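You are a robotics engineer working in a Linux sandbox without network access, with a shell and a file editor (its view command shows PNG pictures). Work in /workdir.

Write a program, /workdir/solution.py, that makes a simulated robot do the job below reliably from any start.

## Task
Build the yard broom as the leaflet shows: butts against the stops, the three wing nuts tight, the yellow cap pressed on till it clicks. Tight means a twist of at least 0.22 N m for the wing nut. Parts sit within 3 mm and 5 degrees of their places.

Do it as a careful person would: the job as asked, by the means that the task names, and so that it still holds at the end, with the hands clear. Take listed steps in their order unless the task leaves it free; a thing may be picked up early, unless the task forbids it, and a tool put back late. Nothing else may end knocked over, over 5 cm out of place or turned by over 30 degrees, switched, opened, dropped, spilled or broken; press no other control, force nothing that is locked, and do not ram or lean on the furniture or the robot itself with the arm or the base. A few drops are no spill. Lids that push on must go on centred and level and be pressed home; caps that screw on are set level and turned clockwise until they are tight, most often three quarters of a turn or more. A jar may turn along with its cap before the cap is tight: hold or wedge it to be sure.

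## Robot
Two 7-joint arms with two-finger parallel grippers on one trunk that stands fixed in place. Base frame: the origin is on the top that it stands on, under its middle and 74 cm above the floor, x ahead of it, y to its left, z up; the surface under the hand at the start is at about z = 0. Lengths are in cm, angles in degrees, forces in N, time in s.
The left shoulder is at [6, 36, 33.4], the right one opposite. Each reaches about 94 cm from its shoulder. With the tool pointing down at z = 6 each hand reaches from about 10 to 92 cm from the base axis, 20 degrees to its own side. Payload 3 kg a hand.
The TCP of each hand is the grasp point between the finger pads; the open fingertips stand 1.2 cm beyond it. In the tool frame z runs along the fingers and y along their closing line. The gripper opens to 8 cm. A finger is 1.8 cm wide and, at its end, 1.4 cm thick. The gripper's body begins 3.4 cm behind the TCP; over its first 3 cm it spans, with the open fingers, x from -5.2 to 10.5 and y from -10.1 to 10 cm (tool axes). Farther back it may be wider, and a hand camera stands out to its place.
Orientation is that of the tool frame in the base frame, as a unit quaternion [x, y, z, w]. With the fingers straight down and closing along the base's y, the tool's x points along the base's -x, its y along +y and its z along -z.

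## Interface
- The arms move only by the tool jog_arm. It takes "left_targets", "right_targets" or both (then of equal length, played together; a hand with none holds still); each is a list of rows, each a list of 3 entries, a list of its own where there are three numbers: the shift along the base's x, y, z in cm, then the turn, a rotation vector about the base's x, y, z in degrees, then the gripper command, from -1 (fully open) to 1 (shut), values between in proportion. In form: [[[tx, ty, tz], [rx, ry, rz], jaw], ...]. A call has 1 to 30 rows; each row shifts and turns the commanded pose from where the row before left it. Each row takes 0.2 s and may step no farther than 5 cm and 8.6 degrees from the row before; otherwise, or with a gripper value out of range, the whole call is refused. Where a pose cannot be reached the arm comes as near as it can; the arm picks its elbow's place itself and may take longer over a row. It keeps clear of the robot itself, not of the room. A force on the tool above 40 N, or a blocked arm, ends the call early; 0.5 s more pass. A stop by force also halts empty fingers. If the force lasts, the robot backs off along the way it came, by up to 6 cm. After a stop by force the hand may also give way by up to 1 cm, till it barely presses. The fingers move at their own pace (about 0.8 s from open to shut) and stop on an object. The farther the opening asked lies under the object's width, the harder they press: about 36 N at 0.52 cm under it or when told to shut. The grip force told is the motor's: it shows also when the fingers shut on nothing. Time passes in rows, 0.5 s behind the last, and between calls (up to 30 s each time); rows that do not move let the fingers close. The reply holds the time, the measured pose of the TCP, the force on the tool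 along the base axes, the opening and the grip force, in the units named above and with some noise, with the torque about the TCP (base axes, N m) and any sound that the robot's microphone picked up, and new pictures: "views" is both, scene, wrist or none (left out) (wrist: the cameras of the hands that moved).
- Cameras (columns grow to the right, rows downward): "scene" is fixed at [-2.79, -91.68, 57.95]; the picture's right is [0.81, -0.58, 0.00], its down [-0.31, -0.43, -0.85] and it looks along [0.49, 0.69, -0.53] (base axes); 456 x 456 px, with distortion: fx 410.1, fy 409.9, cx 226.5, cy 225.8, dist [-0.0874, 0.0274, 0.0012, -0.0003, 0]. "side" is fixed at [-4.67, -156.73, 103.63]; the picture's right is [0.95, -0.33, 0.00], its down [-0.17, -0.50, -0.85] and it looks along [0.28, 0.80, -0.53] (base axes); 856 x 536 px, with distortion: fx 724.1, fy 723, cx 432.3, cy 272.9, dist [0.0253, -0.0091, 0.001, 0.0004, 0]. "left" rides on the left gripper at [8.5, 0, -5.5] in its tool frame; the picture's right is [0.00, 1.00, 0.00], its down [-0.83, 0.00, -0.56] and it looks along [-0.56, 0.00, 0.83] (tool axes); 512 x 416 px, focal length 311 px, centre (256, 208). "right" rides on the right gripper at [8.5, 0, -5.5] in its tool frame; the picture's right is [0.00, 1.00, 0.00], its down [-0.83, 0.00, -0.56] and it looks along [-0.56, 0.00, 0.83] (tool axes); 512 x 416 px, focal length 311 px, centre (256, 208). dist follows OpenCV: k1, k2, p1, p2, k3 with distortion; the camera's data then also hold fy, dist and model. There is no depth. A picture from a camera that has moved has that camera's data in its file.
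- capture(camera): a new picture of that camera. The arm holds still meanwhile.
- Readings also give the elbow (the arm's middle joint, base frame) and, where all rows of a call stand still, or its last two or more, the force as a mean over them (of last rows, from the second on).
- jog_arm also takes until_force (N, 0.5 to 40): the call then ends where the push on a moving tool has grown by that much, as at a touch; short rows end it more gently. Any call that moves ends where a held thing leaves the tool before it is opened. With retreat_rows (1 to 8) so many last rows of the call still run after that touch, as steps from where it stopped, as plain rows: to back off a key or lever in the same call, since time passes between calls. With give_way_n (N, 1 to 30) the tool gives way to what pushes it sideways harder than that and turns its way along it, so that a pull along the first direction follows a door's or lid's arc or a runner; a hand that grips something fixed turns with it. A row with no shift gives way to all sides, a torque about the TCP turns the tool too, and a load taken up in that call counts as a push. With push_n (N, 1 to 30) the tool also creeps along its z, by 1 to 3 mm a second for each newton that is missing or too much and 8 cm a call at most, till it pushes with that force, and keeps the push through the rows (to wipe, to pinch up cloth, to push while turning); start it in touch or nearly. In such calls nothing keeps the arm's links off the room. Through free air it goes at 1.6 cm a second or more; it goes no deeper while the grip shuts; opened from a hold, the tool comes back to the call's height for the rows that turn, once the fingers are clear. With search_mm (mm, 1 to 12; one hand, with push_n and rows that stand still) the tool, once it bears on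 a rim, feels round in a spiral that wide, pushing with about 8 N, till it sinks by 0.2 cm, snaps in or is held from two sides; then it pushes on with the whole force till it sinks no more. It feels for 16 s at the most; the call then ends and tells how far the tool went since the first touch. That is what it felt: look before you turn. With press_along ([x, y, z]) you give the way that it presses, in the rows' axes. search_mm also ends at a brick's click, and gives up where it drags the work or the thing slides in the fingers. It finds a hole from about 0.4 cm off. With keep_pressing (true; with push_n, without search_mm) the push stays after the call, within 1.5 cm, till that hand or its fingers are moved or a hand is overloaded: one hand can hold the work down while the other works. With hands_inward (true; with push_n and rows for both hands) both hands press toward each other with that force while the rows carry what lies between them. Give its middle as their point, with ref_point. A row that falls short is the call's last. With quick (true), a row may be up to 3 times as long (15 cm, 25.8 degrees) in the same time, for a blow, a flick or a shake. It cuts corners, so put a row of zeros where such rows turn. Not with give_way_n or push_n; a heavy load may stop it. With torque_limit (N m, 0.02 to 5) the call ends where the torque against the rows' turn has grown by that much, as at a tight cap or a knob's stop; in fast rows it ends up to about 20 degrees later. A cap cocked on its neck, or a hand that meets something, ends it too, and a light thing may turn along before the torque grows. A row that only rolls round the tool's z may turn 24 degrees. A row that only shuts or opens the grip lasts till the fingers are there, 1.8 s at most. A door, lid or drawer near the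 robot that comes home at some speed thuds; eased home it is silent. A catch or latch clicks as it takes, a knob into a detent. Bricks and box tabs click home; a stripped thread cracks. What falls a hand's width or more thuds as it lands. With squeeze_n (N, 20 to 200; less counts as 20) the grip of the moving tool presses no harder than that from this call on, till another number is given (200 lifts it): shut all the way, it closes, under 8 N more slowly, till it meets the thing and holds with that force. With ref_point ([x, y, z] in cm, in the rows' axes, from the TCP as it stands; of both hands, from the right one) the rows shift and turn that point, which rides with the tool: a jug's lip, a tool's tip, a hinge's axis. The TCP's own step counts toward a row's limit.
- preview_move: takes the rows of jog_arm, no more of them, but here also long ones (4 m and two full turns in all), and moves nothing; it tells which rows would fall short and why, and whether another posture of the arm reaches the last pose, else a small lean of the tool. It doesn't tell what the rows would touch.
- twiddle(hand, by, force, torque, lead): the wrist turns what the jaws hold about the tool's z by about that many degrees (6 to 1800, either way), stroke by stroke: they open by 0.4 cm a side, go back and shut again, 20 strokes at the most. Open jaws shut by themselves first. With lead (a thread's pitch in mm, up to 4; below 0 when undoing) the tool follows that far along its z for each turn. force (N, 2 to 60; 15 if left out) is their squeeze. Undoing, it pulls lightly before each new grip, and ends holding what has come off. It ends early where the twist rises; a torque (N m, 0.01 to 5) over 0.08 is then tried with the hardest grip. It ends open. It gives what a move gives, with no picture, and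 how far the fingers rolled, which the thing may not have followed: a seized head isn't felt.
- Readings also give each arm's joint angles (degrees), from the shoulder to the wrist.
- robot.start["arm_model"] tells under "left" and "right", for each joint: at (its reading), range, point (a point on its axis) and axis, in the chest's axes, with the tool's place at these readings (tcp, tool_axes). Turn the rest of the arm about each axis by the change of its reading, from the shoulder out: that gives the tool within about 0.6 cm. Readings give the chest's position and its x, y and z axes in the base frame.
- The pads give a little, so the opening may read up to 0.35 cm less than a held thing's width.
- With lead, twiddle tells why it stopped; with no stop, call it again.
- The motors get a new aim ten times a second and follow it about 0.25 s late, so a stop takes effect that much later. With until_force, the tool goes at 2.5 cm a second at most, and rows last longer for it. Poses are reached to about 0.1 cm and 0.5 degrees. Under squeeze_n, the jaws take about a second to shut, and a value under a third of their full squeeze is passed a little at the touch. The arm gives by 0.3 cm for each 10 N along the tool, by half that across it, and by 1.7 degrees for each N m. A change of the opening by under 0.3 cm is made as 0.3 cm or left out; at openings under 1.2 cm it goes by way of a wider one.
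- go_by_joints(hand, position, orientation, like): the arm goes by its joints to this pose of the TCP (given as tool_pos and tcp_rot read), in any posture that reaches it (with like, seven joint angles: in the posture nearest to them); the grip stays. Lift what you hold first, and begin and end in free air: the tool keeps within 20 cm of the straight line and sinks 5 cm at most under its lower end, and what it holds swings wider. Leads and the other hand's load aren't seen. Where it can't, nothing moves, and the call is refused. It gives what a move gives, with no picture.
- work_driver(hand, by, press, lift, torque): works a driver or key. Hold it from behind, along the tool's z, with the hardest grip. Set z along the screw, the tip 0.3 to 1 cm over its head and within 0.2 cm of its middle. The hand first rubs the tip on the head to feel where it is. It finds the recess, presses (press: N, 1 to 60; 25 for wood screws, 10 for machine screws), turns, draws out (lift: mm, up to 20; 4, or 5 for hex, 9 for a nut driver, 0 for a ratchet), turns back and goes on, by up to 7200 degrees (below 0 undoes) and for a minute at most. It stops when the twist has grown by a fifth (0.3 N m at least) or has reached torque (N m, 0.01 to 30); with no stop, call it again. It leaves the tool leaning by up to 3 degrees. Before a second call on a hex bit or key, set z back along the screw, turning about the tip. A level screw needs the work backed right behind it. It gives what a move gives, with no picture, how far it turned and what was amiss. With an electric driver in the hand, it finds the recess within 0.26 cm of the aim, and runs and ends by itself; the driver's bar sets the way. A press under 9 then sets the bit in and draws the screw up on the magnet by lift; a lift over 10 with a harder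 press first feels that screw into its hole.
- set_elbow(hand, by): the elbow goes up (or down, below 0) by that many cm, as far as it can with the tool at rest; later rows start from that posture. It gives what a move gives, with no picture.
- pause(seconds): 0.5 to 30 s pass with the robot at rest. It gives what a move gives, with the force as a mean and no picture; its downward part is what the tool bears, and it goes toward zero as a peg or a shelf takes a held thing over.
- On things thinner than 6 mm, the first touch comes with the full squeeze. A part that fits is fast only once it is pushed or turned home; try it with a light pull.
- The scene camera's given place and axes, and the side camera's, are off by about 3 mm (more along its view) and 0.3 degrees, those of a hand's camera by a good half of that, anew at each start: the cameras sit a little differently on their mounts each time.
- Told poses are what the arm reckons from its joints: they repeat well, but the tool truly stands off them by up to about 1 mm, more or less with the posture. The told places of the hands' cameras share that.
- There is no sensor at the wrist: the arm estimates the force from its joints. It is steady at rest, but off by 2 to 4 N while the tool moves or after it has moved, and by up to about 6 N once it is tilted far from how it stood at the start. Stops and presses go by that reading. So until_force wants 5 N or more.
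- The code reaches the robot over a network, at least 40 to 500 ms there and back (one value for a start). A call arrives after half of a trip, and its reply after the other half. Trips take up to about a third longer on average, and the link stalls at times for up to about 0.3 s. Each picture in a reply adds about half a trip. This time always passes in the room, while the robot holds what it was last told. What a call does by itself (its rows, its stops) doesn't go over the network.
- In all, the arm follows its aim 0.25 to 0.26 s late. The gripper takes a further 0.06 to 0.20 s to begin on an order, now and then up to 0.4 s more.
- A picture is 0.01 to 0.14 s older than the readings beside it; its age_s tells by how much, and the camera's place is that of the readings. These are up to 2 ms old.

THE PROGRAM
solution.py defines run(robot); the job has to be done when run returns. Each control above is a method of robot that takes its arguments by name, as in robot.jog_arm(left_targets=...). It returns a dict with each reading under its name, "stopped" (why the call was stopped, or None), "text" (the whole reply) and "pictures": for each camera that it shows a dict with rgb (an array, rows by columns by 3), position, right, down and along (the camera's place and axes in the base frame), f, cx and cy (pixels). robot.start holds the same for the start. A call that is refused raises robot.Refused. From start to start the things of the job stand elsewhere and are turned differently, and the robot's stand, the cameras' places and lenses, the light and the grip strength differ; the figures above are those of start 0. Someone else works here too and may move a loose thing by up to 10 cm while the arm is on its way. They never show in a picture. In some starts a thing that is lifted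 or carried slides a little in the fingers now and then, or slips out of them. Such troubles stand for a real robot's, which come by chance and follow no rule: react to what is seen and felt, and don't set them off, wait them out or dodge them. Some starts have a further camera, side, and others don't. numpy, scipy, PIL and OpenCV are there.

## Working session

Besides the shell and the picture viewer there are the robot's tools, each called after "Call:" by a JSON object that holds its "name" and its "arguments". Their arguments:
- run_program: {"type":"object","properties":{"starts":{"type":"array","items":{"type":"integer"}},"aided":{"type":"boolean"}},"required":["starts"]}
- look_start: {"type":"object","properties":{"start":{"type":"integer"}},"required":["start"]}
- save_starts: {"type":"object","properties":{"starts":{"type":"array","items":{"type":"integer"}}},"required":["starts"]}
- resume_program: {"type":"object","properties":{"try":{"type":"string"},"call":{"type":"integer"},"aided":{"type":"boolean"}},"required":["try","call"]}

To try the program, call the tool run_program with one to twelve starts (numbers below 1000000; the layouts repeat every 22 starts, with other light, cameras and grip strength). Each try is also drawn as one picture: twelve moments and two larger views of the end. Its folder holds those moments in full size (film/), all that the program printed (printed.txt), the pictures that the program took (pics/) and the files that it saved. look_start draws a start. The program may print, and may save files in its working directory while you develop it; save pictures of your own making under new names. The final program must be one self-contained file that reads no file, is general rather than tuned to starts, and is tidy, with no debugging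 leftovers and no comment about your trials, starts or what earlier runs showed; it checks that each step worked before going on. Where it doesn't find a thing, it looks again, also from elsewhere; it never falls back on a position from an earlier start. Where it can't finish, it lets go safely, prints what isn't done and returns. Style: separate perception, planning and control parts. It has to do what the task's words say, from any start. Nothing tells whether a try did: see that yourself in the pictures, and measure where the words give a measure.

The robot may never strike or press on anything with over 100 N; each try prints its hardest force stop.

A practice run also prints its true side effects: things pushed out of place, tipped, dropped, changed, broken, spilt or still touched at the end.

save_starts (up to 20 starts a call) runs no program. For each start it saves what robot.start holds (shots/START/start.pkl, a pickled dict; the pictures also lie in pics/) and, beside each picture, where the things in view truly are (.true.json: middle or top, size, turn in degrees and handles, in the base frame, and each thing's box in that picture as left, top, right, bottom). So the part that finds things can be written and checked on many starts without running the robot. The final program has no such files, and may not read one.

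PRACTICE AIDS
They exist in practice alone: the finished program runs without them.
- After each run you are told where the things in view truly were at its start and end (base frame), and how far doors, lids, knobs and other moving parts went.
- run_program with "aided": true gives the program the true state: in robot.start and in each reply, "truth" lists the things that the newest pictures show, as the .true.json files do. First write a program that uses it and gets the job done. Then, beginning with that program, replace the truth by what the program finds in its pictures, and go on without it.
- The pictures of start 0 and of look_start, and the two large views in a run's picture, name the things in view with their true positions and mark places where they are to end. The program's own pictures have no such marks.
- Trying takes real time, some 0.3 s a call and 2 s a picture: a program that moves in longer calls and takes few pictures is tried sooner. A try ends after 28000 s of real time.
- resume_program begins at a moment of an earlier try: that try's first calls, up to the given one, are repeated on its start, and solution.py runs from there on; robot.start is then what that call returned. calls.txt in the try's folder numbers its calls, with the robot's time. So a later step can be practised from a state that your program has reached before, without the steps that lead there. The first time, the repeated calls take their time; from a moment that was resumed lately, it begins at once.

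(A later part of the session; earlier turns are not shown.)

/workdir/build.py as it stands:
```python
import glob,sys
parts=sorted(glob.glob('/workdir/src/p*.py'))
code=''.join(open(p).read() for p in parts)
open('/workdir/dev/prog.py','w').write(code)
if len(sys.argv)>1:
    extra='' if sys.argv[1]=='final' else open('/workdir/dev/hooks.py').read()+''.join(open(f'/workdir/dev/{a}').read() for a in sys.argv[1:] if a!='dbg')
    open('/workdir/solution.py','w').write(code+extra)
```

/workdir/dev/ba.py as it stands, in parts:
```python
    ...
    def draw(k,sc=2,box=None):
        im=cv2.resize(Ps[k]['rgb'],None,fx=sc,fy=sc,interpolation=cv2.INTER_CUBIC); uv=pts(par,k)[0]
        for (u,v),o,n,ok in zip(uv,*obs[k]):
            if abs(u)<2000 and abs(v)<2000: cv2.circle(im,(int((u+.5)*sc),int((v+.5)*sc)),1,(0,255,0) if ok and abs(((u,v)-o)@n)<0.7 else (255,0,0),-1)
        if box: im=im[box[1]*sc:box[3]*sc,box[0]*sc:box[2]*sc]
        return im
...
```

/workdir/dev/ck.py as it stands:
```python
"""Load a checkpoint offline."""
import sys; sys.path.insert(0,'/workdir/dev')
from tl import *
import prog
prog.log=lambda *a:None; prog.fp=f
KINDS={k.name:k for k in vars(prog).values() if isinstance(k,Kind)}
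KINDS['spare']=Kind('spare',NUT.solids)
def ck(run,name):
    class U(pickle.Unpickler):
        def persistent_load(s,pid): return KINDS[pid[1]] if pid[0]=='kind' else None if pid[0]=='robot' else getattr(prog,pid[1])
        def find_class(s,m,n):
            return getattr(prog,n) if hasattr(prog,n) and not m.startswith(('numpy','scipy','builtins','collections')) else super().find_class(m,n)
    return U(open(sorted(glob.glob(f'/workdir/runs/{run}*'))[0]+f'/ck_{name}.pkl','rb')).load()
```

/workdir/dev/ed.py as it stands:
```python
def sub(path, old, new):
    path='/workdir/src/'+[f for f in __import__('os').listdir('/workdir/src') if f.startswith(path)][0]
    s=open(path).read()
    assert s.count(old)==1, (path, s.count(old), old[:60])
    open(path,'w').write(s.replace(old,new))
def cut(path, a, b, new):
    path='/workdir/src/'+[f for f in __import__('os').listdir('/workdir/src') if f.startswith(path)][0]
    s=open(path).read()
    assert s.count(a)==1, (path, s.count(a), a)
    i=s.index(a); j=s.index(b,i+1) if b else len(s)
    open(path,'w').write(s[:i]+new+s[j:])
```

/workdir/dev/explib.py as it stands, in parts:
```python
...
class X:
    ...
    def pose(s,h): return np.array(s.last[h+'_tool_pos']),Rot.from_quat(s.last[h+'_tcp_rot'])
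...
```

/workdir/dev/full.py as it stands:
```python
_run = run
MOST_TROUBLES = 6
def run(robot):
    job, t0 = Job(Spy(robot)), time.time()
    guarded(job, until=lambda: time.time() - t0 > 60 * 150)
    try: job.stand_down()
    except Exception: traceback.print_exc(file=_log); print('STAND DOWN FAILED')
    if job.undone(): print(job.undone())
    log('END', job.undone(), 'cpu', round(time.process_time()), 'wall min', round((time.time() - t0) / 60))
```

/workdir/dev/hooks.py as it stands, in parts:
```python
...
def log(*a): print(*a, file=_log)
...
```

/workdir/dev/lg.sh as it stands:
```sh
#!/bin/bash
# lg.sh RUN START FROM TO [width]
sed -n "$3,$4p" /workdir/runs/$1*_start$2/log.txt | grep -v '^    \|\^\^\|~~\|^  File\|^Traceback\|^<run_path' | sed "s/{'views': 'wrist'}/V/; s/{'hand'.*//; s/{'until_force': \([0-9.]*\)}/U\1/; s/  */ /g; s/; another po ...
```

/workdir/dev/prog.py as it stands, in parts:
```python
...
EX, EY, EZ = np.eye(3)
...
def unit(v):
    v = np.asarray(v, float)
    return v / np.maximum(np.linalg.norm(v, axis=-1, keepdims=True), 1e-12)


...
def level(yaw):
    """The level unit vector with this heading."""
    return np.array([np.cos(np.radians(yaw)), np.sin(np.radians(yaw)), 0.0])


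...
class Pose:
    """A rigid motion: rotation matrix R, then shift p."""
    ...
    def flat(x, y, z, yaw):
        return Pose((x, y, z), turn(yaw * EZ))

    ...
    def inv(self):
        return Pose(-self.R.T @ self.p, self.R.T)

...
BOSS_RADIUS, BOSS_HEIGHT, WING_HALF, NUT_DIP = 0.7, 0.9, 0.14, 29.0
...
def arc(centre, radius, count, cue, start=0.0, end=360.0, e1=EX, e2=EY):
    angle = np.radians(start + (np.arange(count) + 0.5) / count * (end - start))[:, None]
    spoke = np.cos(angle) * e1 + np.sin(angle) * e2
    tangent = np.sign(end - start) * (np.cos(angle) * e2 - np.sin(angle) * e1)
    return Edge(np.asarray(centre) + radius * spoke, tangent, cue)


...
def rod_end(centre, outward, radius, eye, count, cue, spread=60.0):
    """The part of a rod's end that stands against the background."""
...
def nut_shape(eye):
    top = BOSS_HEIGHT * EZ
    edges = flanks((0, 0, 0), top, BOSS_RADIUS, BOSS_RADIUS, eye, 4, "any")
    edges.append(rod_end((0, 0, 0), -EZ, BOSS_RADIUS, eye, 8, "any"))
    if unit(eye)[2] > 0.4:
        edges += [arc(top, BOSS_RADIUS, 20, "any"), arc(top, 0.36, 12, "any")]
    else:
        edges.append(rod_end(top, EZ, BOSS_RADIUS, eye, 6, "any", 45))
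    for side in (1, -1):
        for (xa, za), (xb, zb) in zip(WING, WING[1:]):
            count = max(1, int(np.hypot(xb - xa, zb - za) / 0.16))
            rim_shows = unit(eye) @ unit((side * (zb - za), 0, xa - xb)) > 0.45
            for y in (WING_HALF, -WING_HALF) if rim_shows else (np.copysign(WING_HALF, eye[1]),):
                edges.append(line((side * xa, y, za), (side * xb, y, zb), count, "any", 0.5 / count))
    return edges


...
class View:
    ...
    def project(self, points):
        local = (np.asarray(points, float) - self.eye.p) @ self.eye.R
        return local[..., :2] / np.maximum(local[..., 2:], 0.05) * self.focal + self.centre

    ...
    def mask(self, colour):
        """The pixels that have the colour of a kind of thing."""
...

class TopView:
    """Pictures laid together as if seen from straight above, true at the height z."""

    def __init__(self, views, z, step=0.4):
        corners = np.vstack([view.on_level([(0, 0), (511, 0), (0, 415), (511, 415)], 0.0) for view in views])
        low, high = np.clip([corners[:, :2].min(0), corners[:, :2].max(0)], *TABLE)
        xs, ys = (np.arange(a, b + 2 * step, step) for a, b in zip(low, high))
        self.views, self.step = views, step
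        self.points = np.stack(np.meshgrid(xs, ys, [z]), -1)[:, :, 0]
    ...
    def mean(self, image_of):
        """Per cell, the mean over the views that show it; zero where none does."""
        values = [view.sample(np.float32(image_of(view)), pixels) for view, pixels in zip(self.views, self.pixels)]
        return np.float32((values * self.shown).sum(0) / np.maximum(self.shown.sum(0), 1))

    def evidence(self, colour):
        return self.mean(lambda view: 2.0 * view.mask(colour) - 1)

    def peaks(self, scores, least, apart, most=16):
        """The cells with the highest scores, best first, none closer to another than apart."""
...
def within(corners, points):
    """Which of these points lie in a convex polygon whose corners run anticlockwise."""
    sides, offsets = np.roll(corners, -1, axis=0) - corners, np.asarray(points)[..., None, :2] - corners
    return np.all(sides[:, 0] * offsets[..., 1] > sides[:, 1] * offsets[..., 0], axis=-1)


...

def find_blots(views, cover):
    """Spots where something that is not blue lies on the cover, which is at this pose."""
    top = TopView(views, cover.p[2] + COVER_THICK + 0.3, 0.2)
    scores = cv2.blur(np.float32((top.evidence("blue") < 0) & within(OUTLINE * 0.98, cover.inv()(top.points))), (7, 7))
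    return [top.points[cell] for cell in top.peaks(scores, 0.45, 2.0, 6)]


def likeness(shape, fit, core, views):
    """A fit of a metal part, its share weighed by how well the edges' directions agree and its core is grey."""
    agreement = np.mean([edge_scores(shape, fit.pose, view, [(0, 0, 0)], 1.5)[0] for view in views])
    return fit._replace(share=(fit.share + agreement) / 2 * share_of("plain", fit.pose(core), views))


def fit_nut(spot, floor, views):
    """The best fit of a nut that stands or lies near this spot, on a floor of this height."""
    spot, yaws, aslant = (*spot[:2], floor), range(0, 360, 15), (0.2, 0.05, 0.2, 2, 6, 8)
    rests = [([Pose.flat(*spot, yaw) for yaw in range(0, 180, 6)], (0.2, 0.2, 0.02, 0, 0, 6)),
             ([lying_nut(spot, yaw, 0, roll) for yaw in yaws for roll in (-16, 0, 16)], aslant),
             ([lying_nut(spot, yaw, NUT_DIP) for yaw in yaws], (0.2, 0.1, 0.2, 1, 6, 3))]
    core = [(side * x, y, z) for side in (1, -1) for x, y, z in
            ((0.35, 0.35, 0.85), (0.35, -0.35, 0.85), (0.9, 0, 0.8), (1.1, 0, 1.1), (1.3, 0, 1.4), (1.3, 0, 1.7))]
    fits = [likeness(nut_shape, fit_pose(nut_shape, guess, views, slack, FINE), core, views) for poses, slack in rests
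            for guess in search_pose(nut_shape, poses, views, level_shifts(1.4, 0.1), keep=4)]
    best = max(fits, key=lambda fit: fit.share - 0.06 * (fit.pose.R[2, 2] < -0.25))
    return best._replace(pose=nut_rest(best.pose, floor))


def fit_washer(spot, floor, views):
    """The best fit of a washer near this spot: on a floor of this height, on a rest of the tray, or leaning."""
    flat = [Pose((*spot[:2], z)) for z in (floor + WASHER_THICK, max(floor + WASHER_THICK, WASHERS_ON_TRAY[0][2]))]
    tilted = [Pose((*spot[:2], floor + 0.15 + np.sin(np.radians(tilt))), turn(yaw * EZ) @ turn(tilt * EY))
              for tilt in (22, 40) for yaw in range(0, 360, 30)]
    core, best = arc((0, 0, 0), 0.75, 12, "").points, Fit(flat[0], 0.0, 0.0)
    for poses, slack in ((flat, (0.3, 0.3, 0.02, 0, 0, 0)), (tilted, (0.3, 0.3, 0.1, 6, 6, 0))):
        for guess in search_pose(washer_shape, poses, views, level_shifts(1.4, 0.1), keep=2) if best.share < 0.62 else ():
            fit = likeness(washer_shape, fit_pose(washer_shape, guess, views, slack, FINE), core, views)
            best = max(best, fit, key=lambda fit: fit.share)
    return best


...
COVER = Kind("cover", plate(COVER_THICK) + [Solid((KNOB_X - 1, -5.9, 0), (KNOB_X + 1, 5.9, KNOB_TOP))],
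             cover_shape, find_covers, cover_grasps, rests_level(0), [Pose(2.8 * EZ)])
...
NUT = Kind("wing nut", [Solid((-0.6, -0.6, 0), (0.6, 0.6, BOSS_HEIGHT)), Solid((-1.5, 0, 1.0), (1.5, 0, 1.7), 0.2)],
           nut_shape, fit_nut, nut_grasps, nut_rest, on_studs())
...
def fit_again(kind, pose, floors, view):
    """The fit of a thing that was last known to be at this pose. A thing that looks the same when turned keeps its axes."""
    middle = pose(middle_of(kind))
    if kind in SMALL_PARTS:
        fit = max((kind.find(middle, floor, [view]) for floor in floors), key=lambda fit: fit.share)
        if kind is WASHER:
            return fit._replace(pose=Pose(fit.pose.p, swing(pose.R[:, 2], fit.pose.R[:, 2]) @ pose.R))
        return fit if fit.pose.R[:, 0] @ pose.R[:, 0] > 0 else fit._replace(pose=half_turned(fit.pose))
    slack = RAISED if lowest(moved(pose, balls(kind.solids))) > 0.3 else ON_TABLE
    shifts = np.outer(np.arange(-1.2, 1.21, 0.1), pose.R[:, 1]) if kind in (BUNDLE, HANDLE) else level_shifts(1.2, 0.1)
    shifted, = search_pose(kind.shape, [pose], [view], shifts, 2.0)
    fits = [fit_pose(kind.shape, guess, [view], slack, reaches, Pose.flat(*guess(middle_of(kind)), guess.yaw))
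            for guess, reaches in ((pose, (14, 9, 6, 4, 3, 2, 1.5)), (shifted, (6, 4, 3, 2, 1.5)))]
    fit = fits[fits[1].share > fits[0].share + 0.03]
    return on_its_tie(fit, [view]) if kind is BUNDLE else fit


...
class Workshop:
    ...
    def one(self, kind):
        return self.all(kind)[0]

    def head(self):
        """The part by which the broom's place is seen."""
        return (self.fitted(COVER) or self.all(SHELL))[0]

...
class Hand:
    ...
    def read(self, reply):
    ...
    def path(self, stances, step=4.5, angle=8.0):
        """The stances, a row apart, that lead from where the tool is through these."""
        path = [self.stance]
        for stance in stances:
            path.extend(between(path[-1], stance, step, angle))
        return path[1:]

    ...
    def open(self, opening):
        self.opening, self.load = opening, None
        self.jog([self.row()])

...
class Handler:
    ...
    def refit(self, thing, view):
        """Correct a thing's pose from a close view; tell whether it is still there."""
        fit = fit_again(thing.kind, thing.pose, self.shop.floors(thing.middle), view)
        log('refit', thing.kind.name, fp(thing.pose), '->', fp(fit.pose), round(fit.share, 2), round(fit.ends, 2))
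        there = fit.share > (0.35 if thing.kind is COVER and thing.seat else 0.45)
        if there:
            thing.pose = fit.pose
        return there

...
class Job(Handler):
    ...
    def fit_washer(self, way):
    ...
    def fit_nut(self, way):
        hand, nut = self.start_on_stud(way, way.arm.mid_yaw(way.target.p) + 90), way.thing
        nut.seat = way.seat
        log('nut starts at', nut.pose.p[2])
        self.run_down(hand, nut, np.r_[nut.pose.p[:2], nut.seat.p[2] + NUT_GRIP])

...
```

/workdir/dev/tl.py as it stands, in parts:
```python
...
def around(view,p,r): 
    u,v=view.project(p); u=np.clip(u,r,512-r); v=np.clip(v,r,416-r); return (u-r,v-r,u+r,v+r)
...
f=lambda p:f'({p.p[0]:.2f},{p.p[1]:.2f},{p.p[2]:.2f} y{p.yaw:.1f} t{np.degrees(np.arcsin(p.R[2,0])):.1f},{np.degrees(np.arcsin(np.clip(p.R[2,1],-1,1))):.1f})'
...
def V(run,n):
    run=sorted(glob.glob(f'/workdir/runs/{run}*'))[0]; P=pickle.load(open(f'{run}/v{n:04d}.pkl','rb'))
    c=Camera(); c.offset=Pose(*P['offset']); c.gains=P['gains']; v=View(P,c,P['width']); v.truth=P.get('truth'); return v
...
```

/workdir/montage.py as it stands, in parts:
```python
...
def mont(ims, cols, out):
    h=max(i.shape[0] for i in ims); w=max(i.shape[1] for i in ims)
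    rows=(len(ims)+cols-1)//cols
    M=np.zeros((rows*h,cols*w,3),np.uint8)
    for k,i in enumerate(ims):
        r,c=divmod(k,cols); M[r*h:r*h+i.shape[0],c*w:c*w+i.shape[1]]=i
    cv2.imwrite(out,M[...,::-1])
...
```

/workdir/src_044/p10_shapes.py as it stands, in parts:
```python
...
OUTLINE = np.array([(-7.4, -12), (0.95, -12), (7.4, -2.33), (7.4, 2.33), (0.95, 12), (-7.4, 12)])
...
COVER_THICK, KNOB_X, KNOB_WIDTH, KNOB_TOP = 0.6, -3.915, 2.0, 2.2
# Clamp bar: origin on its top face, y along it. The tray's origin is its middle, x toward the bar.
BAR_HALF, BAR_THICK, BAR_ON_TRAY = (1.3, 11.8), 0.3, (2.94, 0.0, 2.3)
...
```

```bash
cd /workdir && grep -n "^NEXT wing\|^TROUBLE\|^found\|^refit wing\|^width" runs/044_start95/log.txt | tail -44 | cut -c1-175 | sed 's/  */ /g'
```

```text
734:width 1.97 expected 2.0
773:width 1.94 expected 2.16
798:width 1.94 expected 2.16
837:width 1.94 expected 2.16
862:NEXT wing nut right IN [49.19 10.63 2.16 -2.49 -0. 0. ] [20.42 11.98 4.85 66.93 -0. 0. ] (20.42,11.98,3.50 y66.9 t0.0,0.0)
873:refit wing nut (49.19,10.63,0.81 y-2.5 t0.0,0.0) -> (49.24,10.72,0.81 y-2.6 t0.0,0.0) 0.63 0.48
877:width 1.33 expected 1.4
955:NEXT wing nut right aside [ 45.64 5.11 2.2 118.01 -0. 0. ] [ 53.6 -10.21 2.18 118.01 -0. 0. ] (53.21,-10.42,0.68 y118.0 t-0.0,90.0)
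959:refit wing nut (45.24,4.90,0.70 y118.0 t-0.0,90.0) -> (45.39,5.00,0.70 y119.3 t-0.0,90.0) 0.75 0.88
965:width 0.84 expected 0.9
973:refit wing nut (53.21,-10.42,0.70 y118.0 t-0.0,90.0) -> (53.21,-10.36,0.70 y117.9 t-0.0,90.0) 0.79 0.84
974:NEXT wing nut right aside [ 54.91 -9.46 1.58 27.94 -40. -0. ] [57.62 -8.2 2.42 27.94 28. -0. ] (57.70,-8.16,0.30 y117.9 t-0.0,22.0)
977:refit wing nut (53.21,-10.36,0.70 y117.9 t-0.0,90.0) -> (53.25,-10.34,0.70 y117.7 t-0.0,90.0) 0.83 0.78
981:width 3.33 expected 3.4
990:refit wing nut (57.70,-8.16,0.00 y117.9 t0.0,0.0) -> (57.61,-8.29,0.00 y118.5 t0.0,0.0) 0.7 0.58
991:NEXT wing nut right IN [ 57.61 -8.29 1.35 118.52 -0. 0. ] [ 40.07 3.82 4.85 126.98 -0. 0. ] (40.07,3.82,3.50 y127.0 t0.0,0.0)
994:refit wing nut (57.61,-8.29,0.00 y118.5 t0.0,0.0) -> (57.61,-8.28,0.00 y117.6 t0.0,0.0) 0.73 0.65
998:width 1.33 expected 1.4
1054:NEXT wing nut left aside [ 61.11 21.9 1.28 -65.01 -0. 0. ] [ 64.38 31.86 1.28 -20.01 -0. 0. ] (63.15,32.31,0.70 y70.0 t-0.0,90.0)
1064:refit wing nut (60.56,23.08,0.70 y25.0 t-0.0,90.0) -> (60.55,23.07,0.70 y25.3 t-0.0,90.0) 0.73 0.71
1070:TROUBLE the fingers met something over the wing nut
1109:found wing nut (60.70,23.12,0.70 y20.5 t-0.0,90.0)
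1110:NEXT wing nut left aside [ 61.25 21.72 1.28 -51.49 -0. 0. ] [64.56 31.77 1.28 -6.49 -0. 0. ] (63.18,32.37,0.70 y65.5 t-0.0,90.0)
1119:refit wing nut (60.70,23.12,0.70 y20.5 t-0.0,90.0) -> (60.53,23.10,0.70 y25.4 t-0.0,90.0) 0.71 0.68
1123:width 3.22 expected 3.3096461273387447
1133:refit wing nut (63.18,32.37,0.70 y65.5 t-0.0,90.0) -> (63.66,32.16,1.05 y64.5 t-0.0,61.0) 0.43 0.58
1142:found wing nut (63.53,32.19,0.70 y62.1 t-0.0,90.0)
1143:NEXT wing nut left aside [ 64.68 31.58 1.28 -27.92 -0. 0. ] [ 64.39 31.91 1.28 -12.92 -0. 0. ] (63.12,32.20,0.70 y77.1 t-0.0,90.0)
1149:refit wing nut (63.53,32.19,0.70 y62.1 t-0.0,90.0) -> (63.68,32.20,1.05 y63.4 t-0.0,61.0) 0.49 0.67
1150:TROUBLE the wing nut does not lie as it did
1175:NEXT wing nut left aside [ 64.96 31.56 1.47 -26.6 -15. 0. ] [ 64.14 31.97 1.74 -11.6 14. -0. ] (63.12,32.18,0.68 y78.4 t-0.0,90.0)
1179:refit wing nut (63.68,32.20,1.05 y63.4 t-0.0,61.0) -> (63.69,32.13,1.05 y64.1 t-0.0,61.0) 0.44 0.58
1180:TROUBLE the wing nut is not where it was
1218:found wing nut (63.52,32.21,0.70 y62.0 t-0.0,90.0)
1219:NEXT wing nut left aside [ 64.67 31.6 1.28 -27.97 -0. 0. ] [ 64.39 31.91 1.28 -12.97 -0. 0. ] (63.12,32.20,0.70 y77.0 t-0.0,90.0)
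1225:refit wing nut (63.52,32.21,0.70 y62.0 t-0.0,90.0) -> (63.65,32.20,1.05 y63.2 t-0.0,61.0) 0.47 0.5
1226:TROUBLE the wing nut does not lie as it did
1251:NEXT wing nut left aside [ 64.92 31.56 1.47 -26.78 -15. 0. ] [ 64.14 31.97 1.74 -11.78 14. -0. ] (63.12,32.18,0.68 y78.2 t-0.0,90.0)
1255:refit wing nut (63.65,32.20,1.05 y63.2 t-0.0,61.0) -> (63.48,32.19,0.70 y64.0 t-0.0,90.0) 0.39 0.67
1256:TROUBLE the wing nut is not where it was
1294:found wing nut (63.54,32.21,0.70 y62.3 t-0.0,90.0)
1295:NEXT wing nut left aside [ 64.69 31.61 1.28 -27.71 -0. 0. ] [ 64.39 31.91 1.28 -12.71 -0. 0. ] (63.12,32.20,0.70 y77.3 t-0.0,90.0)
1301:refit wing nut (63.54,32.21,0.70 y62.3 t-0.0,90.0) -> (63.67,32.18,1.05 y62.8 t-0.0,61.0) 0.5 0.62
1302:TROUBLE the wing nut does not lie as it did
```

```bash
cd /workdir && bash dev/lg.sh 044 95 1054 1070 130; bash dev/lg.sh 044 95 1123 1149 130 | grep "V $\|V$\|refit\|speck"; cat > tmp/t95.py <<'EOF'
import sys; sys.path.insert(0,'/workdir/dev')
from ck import *
j=ck('044_start95','fail'); s=j.shop
print('site',f(s.site)); print('; '.join(t.kind.name+f(t.pose) for t in s.parts+s.fixtures[4:] if not t.seat))
import re
L_=open('/workdir/runs/044_start95/log.txt').read().split('\n')
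ns=[]
for ln in (1133,1141,1149,1179):
    k=ln-1
    while not L_[k].startswith('  #') or 'preview' in L_[k]: k-=1
    ns.append(int(re.match(r'  #(\d+)',L_[k]).group(1)))
ims=[]
for n in ns:
    v=V('044_start95',n); ft=fit_nut(np.array([63.9,31.9,0]),0.0,[v]); print(n,f(ft.pose),ft.share,v.eye.p)
    b=around(v,np.array([63.9,31.9,0.7]),55); ims+=[draw(v,[],3,b),draw(v,[(nut_shape,ft.pose)],3,b)]
mont(ims,4)
EOF
python3 tmp/t95.py
```

```text
NEXT wing nut left aside [ 61.11 21.9 1.28 -65.01 -0. 0. ] [ 64.38 31.86 1.28 -20.01 -0. 0. ] (63.15,32.31,0.70 y70.0 t-0.0,90.0)
 #801 1196.0 go_by_joints R0 [39.83 3.39 12.1 ] [ 4.5 0.2 -0.1] F[ 1.7 -3.1 0.2] Mz0.07 w4.61 e0 
 #802 1200.0 R17 [ 26.61 -60.59 41.97] [-49.5 -0. 0.1] F[ 2.5 -2.9 -1.5] Mz0.19 w4.61 e-21 
 #803 1202.7 go_by_joints R0 [ 26.58 -60.56 41.95] [-49.4 -0.1 -0. ] F[ 1.6 -1.3 -0.6] Mz0.21 w4.61 e5 
 #805 1204.2 L3 [40.73 42.28 35.83] [ 4.7 -0.3 0.2] F[-0.1 -0.9 0.7] Mz0.16 w4.64 e0 
 #806 1205.4 L3 [47.57 35.58 26.59] [-18.8 0.5 -0.4] F[ 0.1 -1.1 1.1] Mz0.32 w4.64 e-0 
 #807 1206.6 L3 [54.41 28.74 17.48] [-41.8 -0.3 0. ] F[ 0.3 0.1 -0.2] Mz0.08 w4.64 e0 
 #808 1207.8 L3 [61.24 21.89 8.31] [-64.9 0.3 -0.1] F[-0.9 -0.1 -0.5] Mz0.2 w4.64 e2 
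 #809 1208.6 L1 [61.24 21.88 8.24] [-65.3 0.2 0.4] F[-0.4 0.1 0.4] Mz0.22 w4.64 e2 
 #810 1209.4 L1 [61.25 21.89 8.26] [-65.3 0.2 0.4] F[-0.5 0. 0.1] Mz0.22 w4.64 e2 V 
refit wing nut (60.56,23.08,0.70 y25.0 t-0.0,90.0) -> (60.55,23.07,0.70 y25.3 t-0.0,90.0) 0.73 0.71
 #811 1211.6 L2 [61.31 21.92 4.3 ] [-64.7 -0.1 -0.3] F[-0.1 -0.3 0.6] Mz0.15 w4.64 e2 
 #812 1213.2 L5 [61.17 21.98 4.28] [-64.7 -0.4 0.2] F[-0.7 -0.8 0.2] Mz0.29 w4.64 e2 
 #813 1214.8 L5 [61.26 21.91 4.35] [-64.7 0.3 0. ] F[-0.2 -0.4 0.3] Mz0.33 w4.64 e2 
 #814 1216.7 L9 [61.3 21.91 2.01] [-64.7 0.3 -0.1] F[-0.3 -0.1 1.4] Mz0.29 w4.64 e2 U8.0 stopped in row 7 (left hand): the force o
 #815 1218.2 L5 [61.31 21.92 2.01] [-64.7 0.3 -0.1] F[-0.4 0. 1.5] Mz0.22 w4.64 e2 U8.0 stopped in row 5 (left hand): the force on
TROUBLE the fingers met something over the wing nut
 #854 1265.8 L1 [64.66 31.76 8.31] [-6.7 0. -0.1] F[ 0. -0.6 -0.1] Mz0.24 w4.52 e-1 V 
refit wing nut (63.18,32.37,0.70 y65.5 t-0.0,90.0) -> (63.66,32.16,1.05 y64.5 t-0.0,61.0) 0.43 0.58
 #858 1270.5 L1 [70.25 31.31 16.03] [ -6.5 -19.6 -0.2] F[-2. 0.5 0.7] Mz0.26 w8.0 e-1 V 
 #863 1274.9 L1 [69.5 34.64 8.97] [ 33.7 -20.2 -0. ] F[-0.4 -0.2 0.3] Mz0.17 w8.0 e-2 V 
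speck [64.32 31.29 1. ] [('(63.53,32.19,0.70 y62.1 t-0.0,90.0)', np.float64(0.53))]
 #869 1283.6 L1 [64.76 31.64 8.32] [-27.7 -0.3 -0.1] F[-0.4 -0.9 0. ] Mz0.27 w4.61 e-0 V 
refit wing nut (63.53,32.19,0.70 y62.1 t-0.0,90.0) -> (63.68,32.20,1.05 y63.4 t-0.0,61.0) 0.49 0.67
site (31.70,11.37,0.00 y66.6 t0.0,0.0)
grip(35.44,53.47,1.47 y-105.0 t0.0,0.0); cap(44.13,-10.57,1.40 y121.6 t0.0,0.0); wing nut(63.67,32.18,1.05 y62.8 t-0.0,61.0); tray(51.89,13.42,0.01 y-2.7 t0.0,0.0); leaflet(65.80,0.51,0.00 y1.5 t58.0,0.0); wall(0.00,63.18,0.00 y90.0 t0.0,0.0); other work(-0.00,-52.07,-0.00 y0.0 t0.0,0.0)
854 (63.66,32.16,1.05 y64.5 t-0.0,61.0) 0.43266220400822364 [56.206 32.778 13.76 ]
863 (63.53,32.19,0.70 y62.2 t-0.0,90.0) 0.5357780647988488 [64.359 31.331 16.974]
869 (63.68,32.20,1.05 y63.4 t-0.0,61.0) 0.4905102303205734 [57.289 35.592 13.849]
878 (63.69,32.13,1.05 y64.3 t-0.0,61.0) 0.45376865014170853 [60.571 33.769 15.643]
```

View /workdir/tmp/m.png

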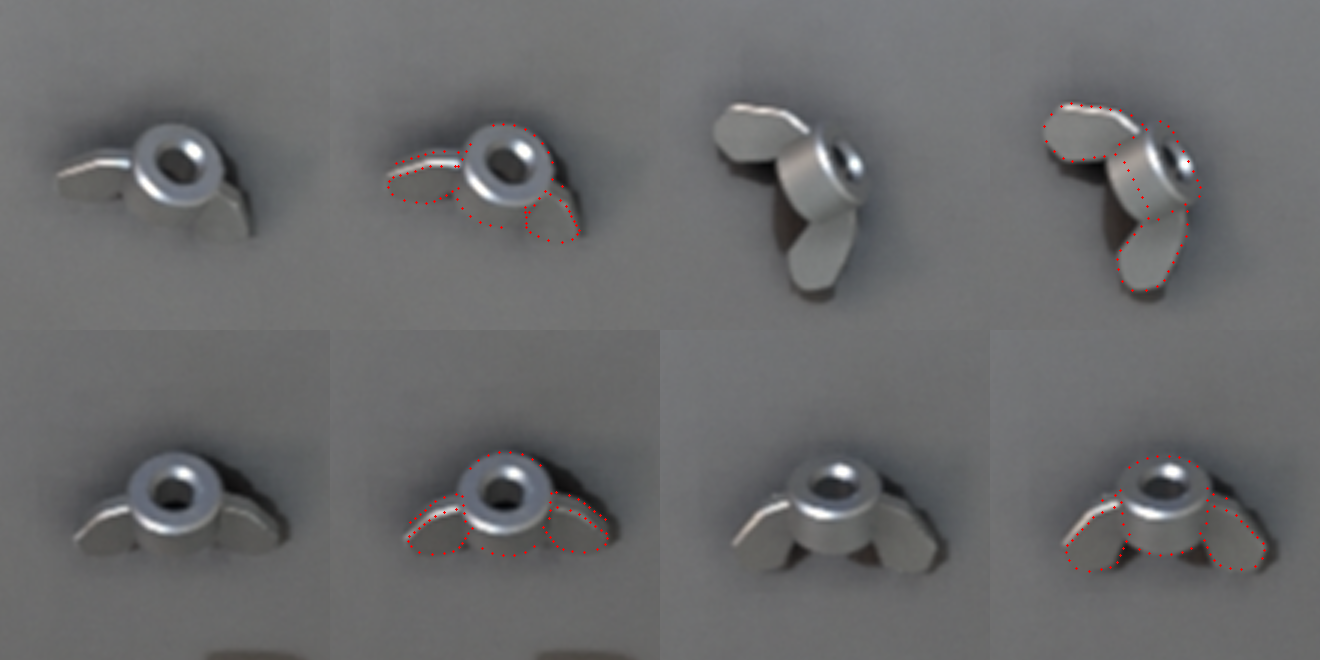

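```bash
cd /workdir && cat > tmp/nutset.py <<'EOF'
import sys,re; sys.path.insert(0,'/workdir/dev')
from tl import *
def cases(pat,kind='wing nut'):
    out=[]
    for fn in sorted(glob.glob(f'/workdir/runs/{pat}/log.txt')):
        run=fn.split('/')[-2]; n=None
        for l in open(fn):
            m=re.match(r"  #(\d+) .*'views'",l)
            if m: n=int(m.group(1))
            m=re.match(r'refit '+kind+r' .* -> \(([-\d.]+),([-\d.]+),([-\d.]+) y([-\d.]+) t([-\d.]+),([-\d.]+)\) ([\d.]+)',l)
            if m: out.append((run,n,*map(float,m.groups())))
    return out
if __name__=='__main__':
    C=[c for c in cases('04[0-4]*') if c[7]>30]
    dips=[c for c in C if c[7]<80]; flats=[c for c in C if c[7]>=80]
    print(len(dips),len(flats))
    for c in dips[:14]+flats[::max(1,len(flats)//22)]:
        v=V(c[0],c[1]); floor=round(c[4]-(1.05 if c[7]<80 else 0.7),1)
        spot=np.array([c[2],c[3],0])+0.8*level(c[5]-90)
        ft=fit_nut(spot,floor,[v]); print(c[0],c[1],'was',c[7],c[8],'now',f(ft.pose),round(ft.share,2))
EOF
cat > tmp/e3.py <<'EOF'
import sys; sys.path.insert(0,'/workdir/dev')
from ed import *
cut('p10','    edges.append(rod_end((0, 0, 0), -EZ, BOSS_RADIUS, eye, 8, "any"))','    for side in (1, -1):\n        for (xa, za)','''    for centre, outward, count, spread in ((top, EZ, 6, 45), (0 * EZ, -EZ, 8, 60)):
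        if unit(eye) @ outward > 0.35:
            edges += [arc(centre, BOSS_RADIUS, 20, "any"), arc(centre, 0.36, 12, "any")]
        else:
            edges.append(rod_end(centre, outward, BOSS_RADIUS, eye, count, "any", spread))
''')
EOF
python3 tmp/e3.py; python3 build.py full.py; python3 tmp/nutset.py; python3 tmp/t95.py | tail -4
```

```text
16 186
040_start35 438 was 78.0 0.73 now (49.96,24.61,0.40 y167.9 t-0.0,90.0) 0.76
042_start50 904 was 61.0 0.59 now (60.47,-10.52,0.70 y-144.9 t-0.0,90.0) 0.49
042_start50 915 was 61.0 0.72 now (60.44,-10.35,1.05 y-145.0 t-0.0,61.0) 0.62
042_start51 950 was 61.0 0.49 now (69.28,27.19,1.05 y95.0 t-0.0,61.0) 0.53
043_start62 608 was 61.0 0.77 now (60.39,46.26,1.05 y-57.7 t-0.0,61.0) 0.77
043_start62 612 was 61.0 0.78 now (60.39,46.42,1.05 y-54.4 t-0.0,61.0) 0.68
043_start69 131 was 61.0 0.72 now (43.76,19.77,1.05 y-90.7 t-0.0,61.0) 0.71
043_start69 155 was 61.0 0.68 now (43.82,19.82,1.05 y-91.3 t-0.0,61.0) 0.67
043_start69 159 was 61.0 0.56 now (43.86,19.82,1.05 y-90.7 t-0.0,61.0) 0.53
043_start69 173 was 61.0 0.71 now (53.85,15.78,1.05 y147.1 t-0.0,61.0) 0.65
043_start69 632 was 61.0 0.77 now (55.83,12.44,1.05 y-151.4 t-0.0,61.0) 0.7
044_start95 854 was 61.0 0.43 now (63.67,32.18,1.05 y63.4 t-0.0,61.0) 0.45
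044_start95 869 was 61.0 0.49 now (63.69,32.21,1.05 y63.1 t-0.0,61.0) 0.47
044_start95 878 was 61.0 0.44 now (63.51,32.21,0.70 y63.4 t-0.0,90.0) 0.38
040_start35 453 was 85.3 0.81 now (63.11,45.76,0.70 y92.8 t-0.0,90.0) 0.82
040_start36 116 was 86.9 0.74 now (17.67,5.11,0.70 y159.1 t-0.0,90.0) 0.74
040_start38 678 was 88.2 0.63 now (61.96,30.40,0.70 y-74.1 t-0.0,90.0) 0.65
040_start40 664 was 89.5 0.76 now (60.78,46.46,0.70 y-57.6 t-0.0,90.0) 0.76
040_start41 121 was 87.7 0.75 now (55.43,8.67,0.70 y39.7 t-0.0,90.0) 0.76
040_start42 485 was 89.4 0.63 now (62.49,1.32,0.70 y-148.9 t-0.0,90.0) 0.63
040_start44 843 was 89.5 0.83 now (43.46,-11.13,0.70 y30.7 t-0.0,90.0) 0.83
042_start46 818 was 90.0 0.67 now (51.02,16.15,1.50 y-164.5 t-0.0,90.0) 0.61
042_start48 643 was 90.0 0.82 now (62.25,26.61,0.70 y141.7 t-0.0,90.0) 0.81
042_start50 976 was 90.0 0.84 now (63.54,-8.48,0.70 y-133.0 t-0.0,90.0) 0.84
042_start52 661 was 90.0 0.84 now (58.13,5.06,0.70 y-169.3 t-0.0,90.0) 0.84
042_start56 911 was 90.0 0.69 now (57.43,-15.34,0.70 y48.2 t-0.0,90.0) 0.68
043_start60 550 was 90.0 0.67 now (61.89,30.49,0.70 y-72.8 t-0.0,90.0) 0.67
043_start62 631 was 90.0 0.85 now (60.62,46.45,0.70 y-58.2 t-0.0,90.0) 0.85
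043_start63 105 was 90.0 0.66 now (55.49,8.75,0.70 y34.5 t-0.0,90.0) 0.67
043_start64 476 was 90.0 0.77 now (60.01,13.10,0.70 y1.9 t-0.0,90.0) 0.73
043_start69 543 was 90.0 0.71 now (61.11,25.77,0.70 y179.2 t-0.0,90.0) 0.71
043_start70 521 was 90.0 0.64 now (62.75,37.56,0.70 y-125.0 t-0.0,90.0) 0.64
043_start74 516 was 90.0 0.61 now (54.05,7.49,0.70 y176.1 t-0.0,90.0) 0.58
044_start66 942 was 90.0 0.7 now (34.77,-20.02,0.70 y-85.0 t-0.0,90.0) 0.71
044_start83 602 was 90.0 0.81 now (61.17,13.98,0.70 y-142.1 t-0.0,90.0) 0.75
044_start85 672 was 90.0 0.73 now (48.18,29.49,1.50 y85.6 t-0.0,90.0) 0.72
044_start91 540 was 90.0 0.72 now (62.19,51.23,0.70 y-160.6 t-0.0,90.0) 0.72
044_start95 841 was 90.0 0.71 now (60.55,23.10,0.70 y25.0 t-0.0,90.0) 0.64
854 (63.87,32.11,0.00 y78.9 t0.0,0.0) 0.3629575461961533 [56.206 32.778 13.76 ]
863 (63.53,32.19,0.70 y62.2 t-0.0,90.0) 0.5357780647988483 [64.359 31.331 16.974]
869 (63.69,32.21,1.05 y62.9 t-0.0,61.0) 0.4869717192519808 [57.289 35.592 13.849]
878 (63.51,32.21,0.70 y63.3 t-0.0,90.0) 0.3790636379828951 [60.571 33.769 15.643]
```

```bash
cd /workdir && cp src_044/p10_shapes.py src/p10_shapes.py && cat > tmp/e4.py <<'EOF'
import sys; sys.path.insert(0,'/workdir/dev')
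from ed import *
sub('p10','''# Clamp bar: origin''','''# The patch that the bundles cover beside the head, and its height.
FAN, FAN_TOP = np.array([(-34.5, -12.1), (-7.6, -8.3), (-7.6, 8.3), (-34.5, 12.1)]), 2.6
# Clamp bar: origin''')
sub('p30','''class TopView:''','''class Spot(Pose):
    """The place of a small part that shows there, but not how it lies."""


class TopView:''')
cut('p30','def find_blots(views, cover):','def likeness(','''def find_blots(views, cover):
    """Spots where something that is not blue lies on the cover, which is at this pose."""
    top = TopView(views, cover.p[2] + COVER_THICK + 0.3, 0.2)
    scores = cv2.blur(np.float32((top.evidence("blue") < 0) & within(OUTLINE * 0.98, cover.inv()(top.points))), (7, 7))
    return [top.points[cell] for cell in top.peaks(scores, 0.45, 2.0, 6)]


def find_strays(views, head):
    """Spots where something grey, and wider than the gaps between them, lies on the bundles of a head at this pose."""
    top = TopView(views, FAN_TOP, 0.1)
    grey = np.float32(top.mean(lambda view: view.mask("plain") & ~view.mask("blue")) > 0.5)
    scores = cv2.blur(grey, (13, 13)) * within(FAN, head.inv()(top.points))
    blobs = [(np.linalg.norm(top.points - top.points[cell], axis=-1) < 1.5) * np.maximum(scores - 0.6, 0)
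             for cell in top.peaks(scores, 0.74, 3.0, 3)]
    return [np.average(top.points.reshape(-1, 3), axis=0, weights=blob.ravel()) for blob in blobs]


''')
sub('p30','''def fit_nut(spot, floor, views):
    """The best fit of a nut that stands or lies near this spot, on a floor of this height."""''','''def likeliest(fits, axis):
    """The best of some fits of a small part. One that dips needs a lead, one with its axis as it was known gets one."""
    return max(fits, key=lambda fit: fit.share - 0.06 * (fit.pose.R[2, 2] < -0.25) + 0.1 * (fit.pose.R[:, 2] @ axis > 0.95))


def fit_nut(spot, floor, views, axis=0 * EZ):
    """The best fit of a nut that stands or lies near this spot, on a floor of this height."""''')
sub('p30','''    best = max(fits, key=lambda fit: fit.share - 0.06 * (fit.pose.R[2, 2] < -0.25))
''','''    best = likeliest(fits, axis)
''')
sub('p30','def fit_washer(spot, floor, views):','def fit_washer(spot, floor, views, axis=0 * EZ):')
sub('p30','''            best = max(best, fit, key=lambda fit: fit.share)
''','''            best = likeliest([best, fit], axis)
''')
sub('p40','''        fit = max((kind.find(middle, floor, [view]) for floor in floors), key=lambda fit: fit.share)
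''','''        fit = likeliest([kind.find(middle, floor, [view], pose.R[:, 2]) for floor in floors], pose.R[:, 2])
''')
sub('p60','''        there = fit.share > (0.35 if thing.kind is COVER and thing.seat else 0.45)''','''        there = fit.share > (0.35 if thing.kind is COVER and thing.seat or thing.kind is NUT else 0.45)''')
EOF
python3 tmp/e4.py; python3 build.py full.py; cat > tmp/t87.py <<'EOF'
import sys,re; sys.path.insert(0,'/workdir/dev')
from ck import *
def views_with_site(run):
    site=None; n=None; on=False
    for l in open(glob.glob(f'/workdir/runs/{run}*')[0]+'/log.txt'):
        m=re.match(r'refit cover .* -> \(([-\d.]+),([-\d.]+),([-\d.]+) y([-\d.]+)',l)
        if m and float(m.group(3))>2: site=Pose.flat(float(m.group(1)),float(m.group(2)),0,float(m.group(4)))
        m=re.match(r"  #(\d+) .*'views'",l)
        if m and site is not None: yield int(m.group(1)),site
if __name__=='__main__':
  for run in sys.argv[1:]:
    k=0; hits=[]
    for n,site in list(views_with_site(run))[::2]:
        try: v=V(run,n)
        except FileNotFoundError: continue
        if v.eye.p[2]<16: continue
        k+=1
        for p in find_strays([v],site): hits.append((n,np.round(site.inv()(p)[:2],1).tolist(),round(v.eye.p[2])))
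    print(run,k,len(hits),hits[:12])
EOF
python3 tmp/t87.py 044_start87 044_start80 044_start85 044_start66 044_start95 043_start62
```

```text
044_start87 127 88 [(516, [-9.0, -8.0], 17), (522, [-9.0, -8.0], 17), (557, [-34.3, -11.4], 36), (557, [-8.9, -7.9], 36), (557, [-34.3, -7.5], 36), (604, [-8.8, -8.0], 36), (604, [-34.3, -11.4], 36), (604, [-34.4, -7.7], 36), (626, [-8.9, -7.9], 36), (626, [-34.3, -11.4], 36), (626, [-34.3, -7.5], 36), (632, [-9.0, -7.9], 36)]
044_start80 3 3 [(517, [-33.9, -10.9], 16), (517, [-18.3, -2.7], 16), (517, [-16.1, -3.6], 16)]
044_start85 20 2 [(542, [-7.8, 0.1], 17), (542, [-7.8, -2.3], 17)]
044_start66 15 0 []
044_start95 6 3 [(755, [-34.0, 3.9], 17), (755, [-34.0, 7.3], 17), (755, [-12.0, 4.6], 17)]
043_start62 13 3 [(587, [-10.3, 7.8], 17), (587, [-8.3, 7.1], 17), (587, [-7.8, -2.7], 17)]
```

```bash
cd /workdir && cat > tmp/t87b.py <<'EOF'
import sys; sys.path.insert(0,'/workdir/tmp')
from t87 import *
ims=[]
for run,n in (('044_start80',517),('044_start85',542),('044_start95',755),('043_start62',587),('044_start87',557),('044_start87',604)):
    site=dict(views_with_site(run))[n]; v=V(run,n); im=raw(v).copy()
    cv2.polylines(im,[np.int32(v.project(site(np.column_stack([FAN,[2.6]*4]))).clip(-3000,3000))],True,(255,255,0))
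    for p in find_strays([v],site): cv2.circle(im,tuple(np.int32(v.project(p)).tolist()),8,(255,0,0),2)
    ims.append(im)
mont(ims,3)
EOF
python3 tmp/t87b.py
```

```text
(no output)
```

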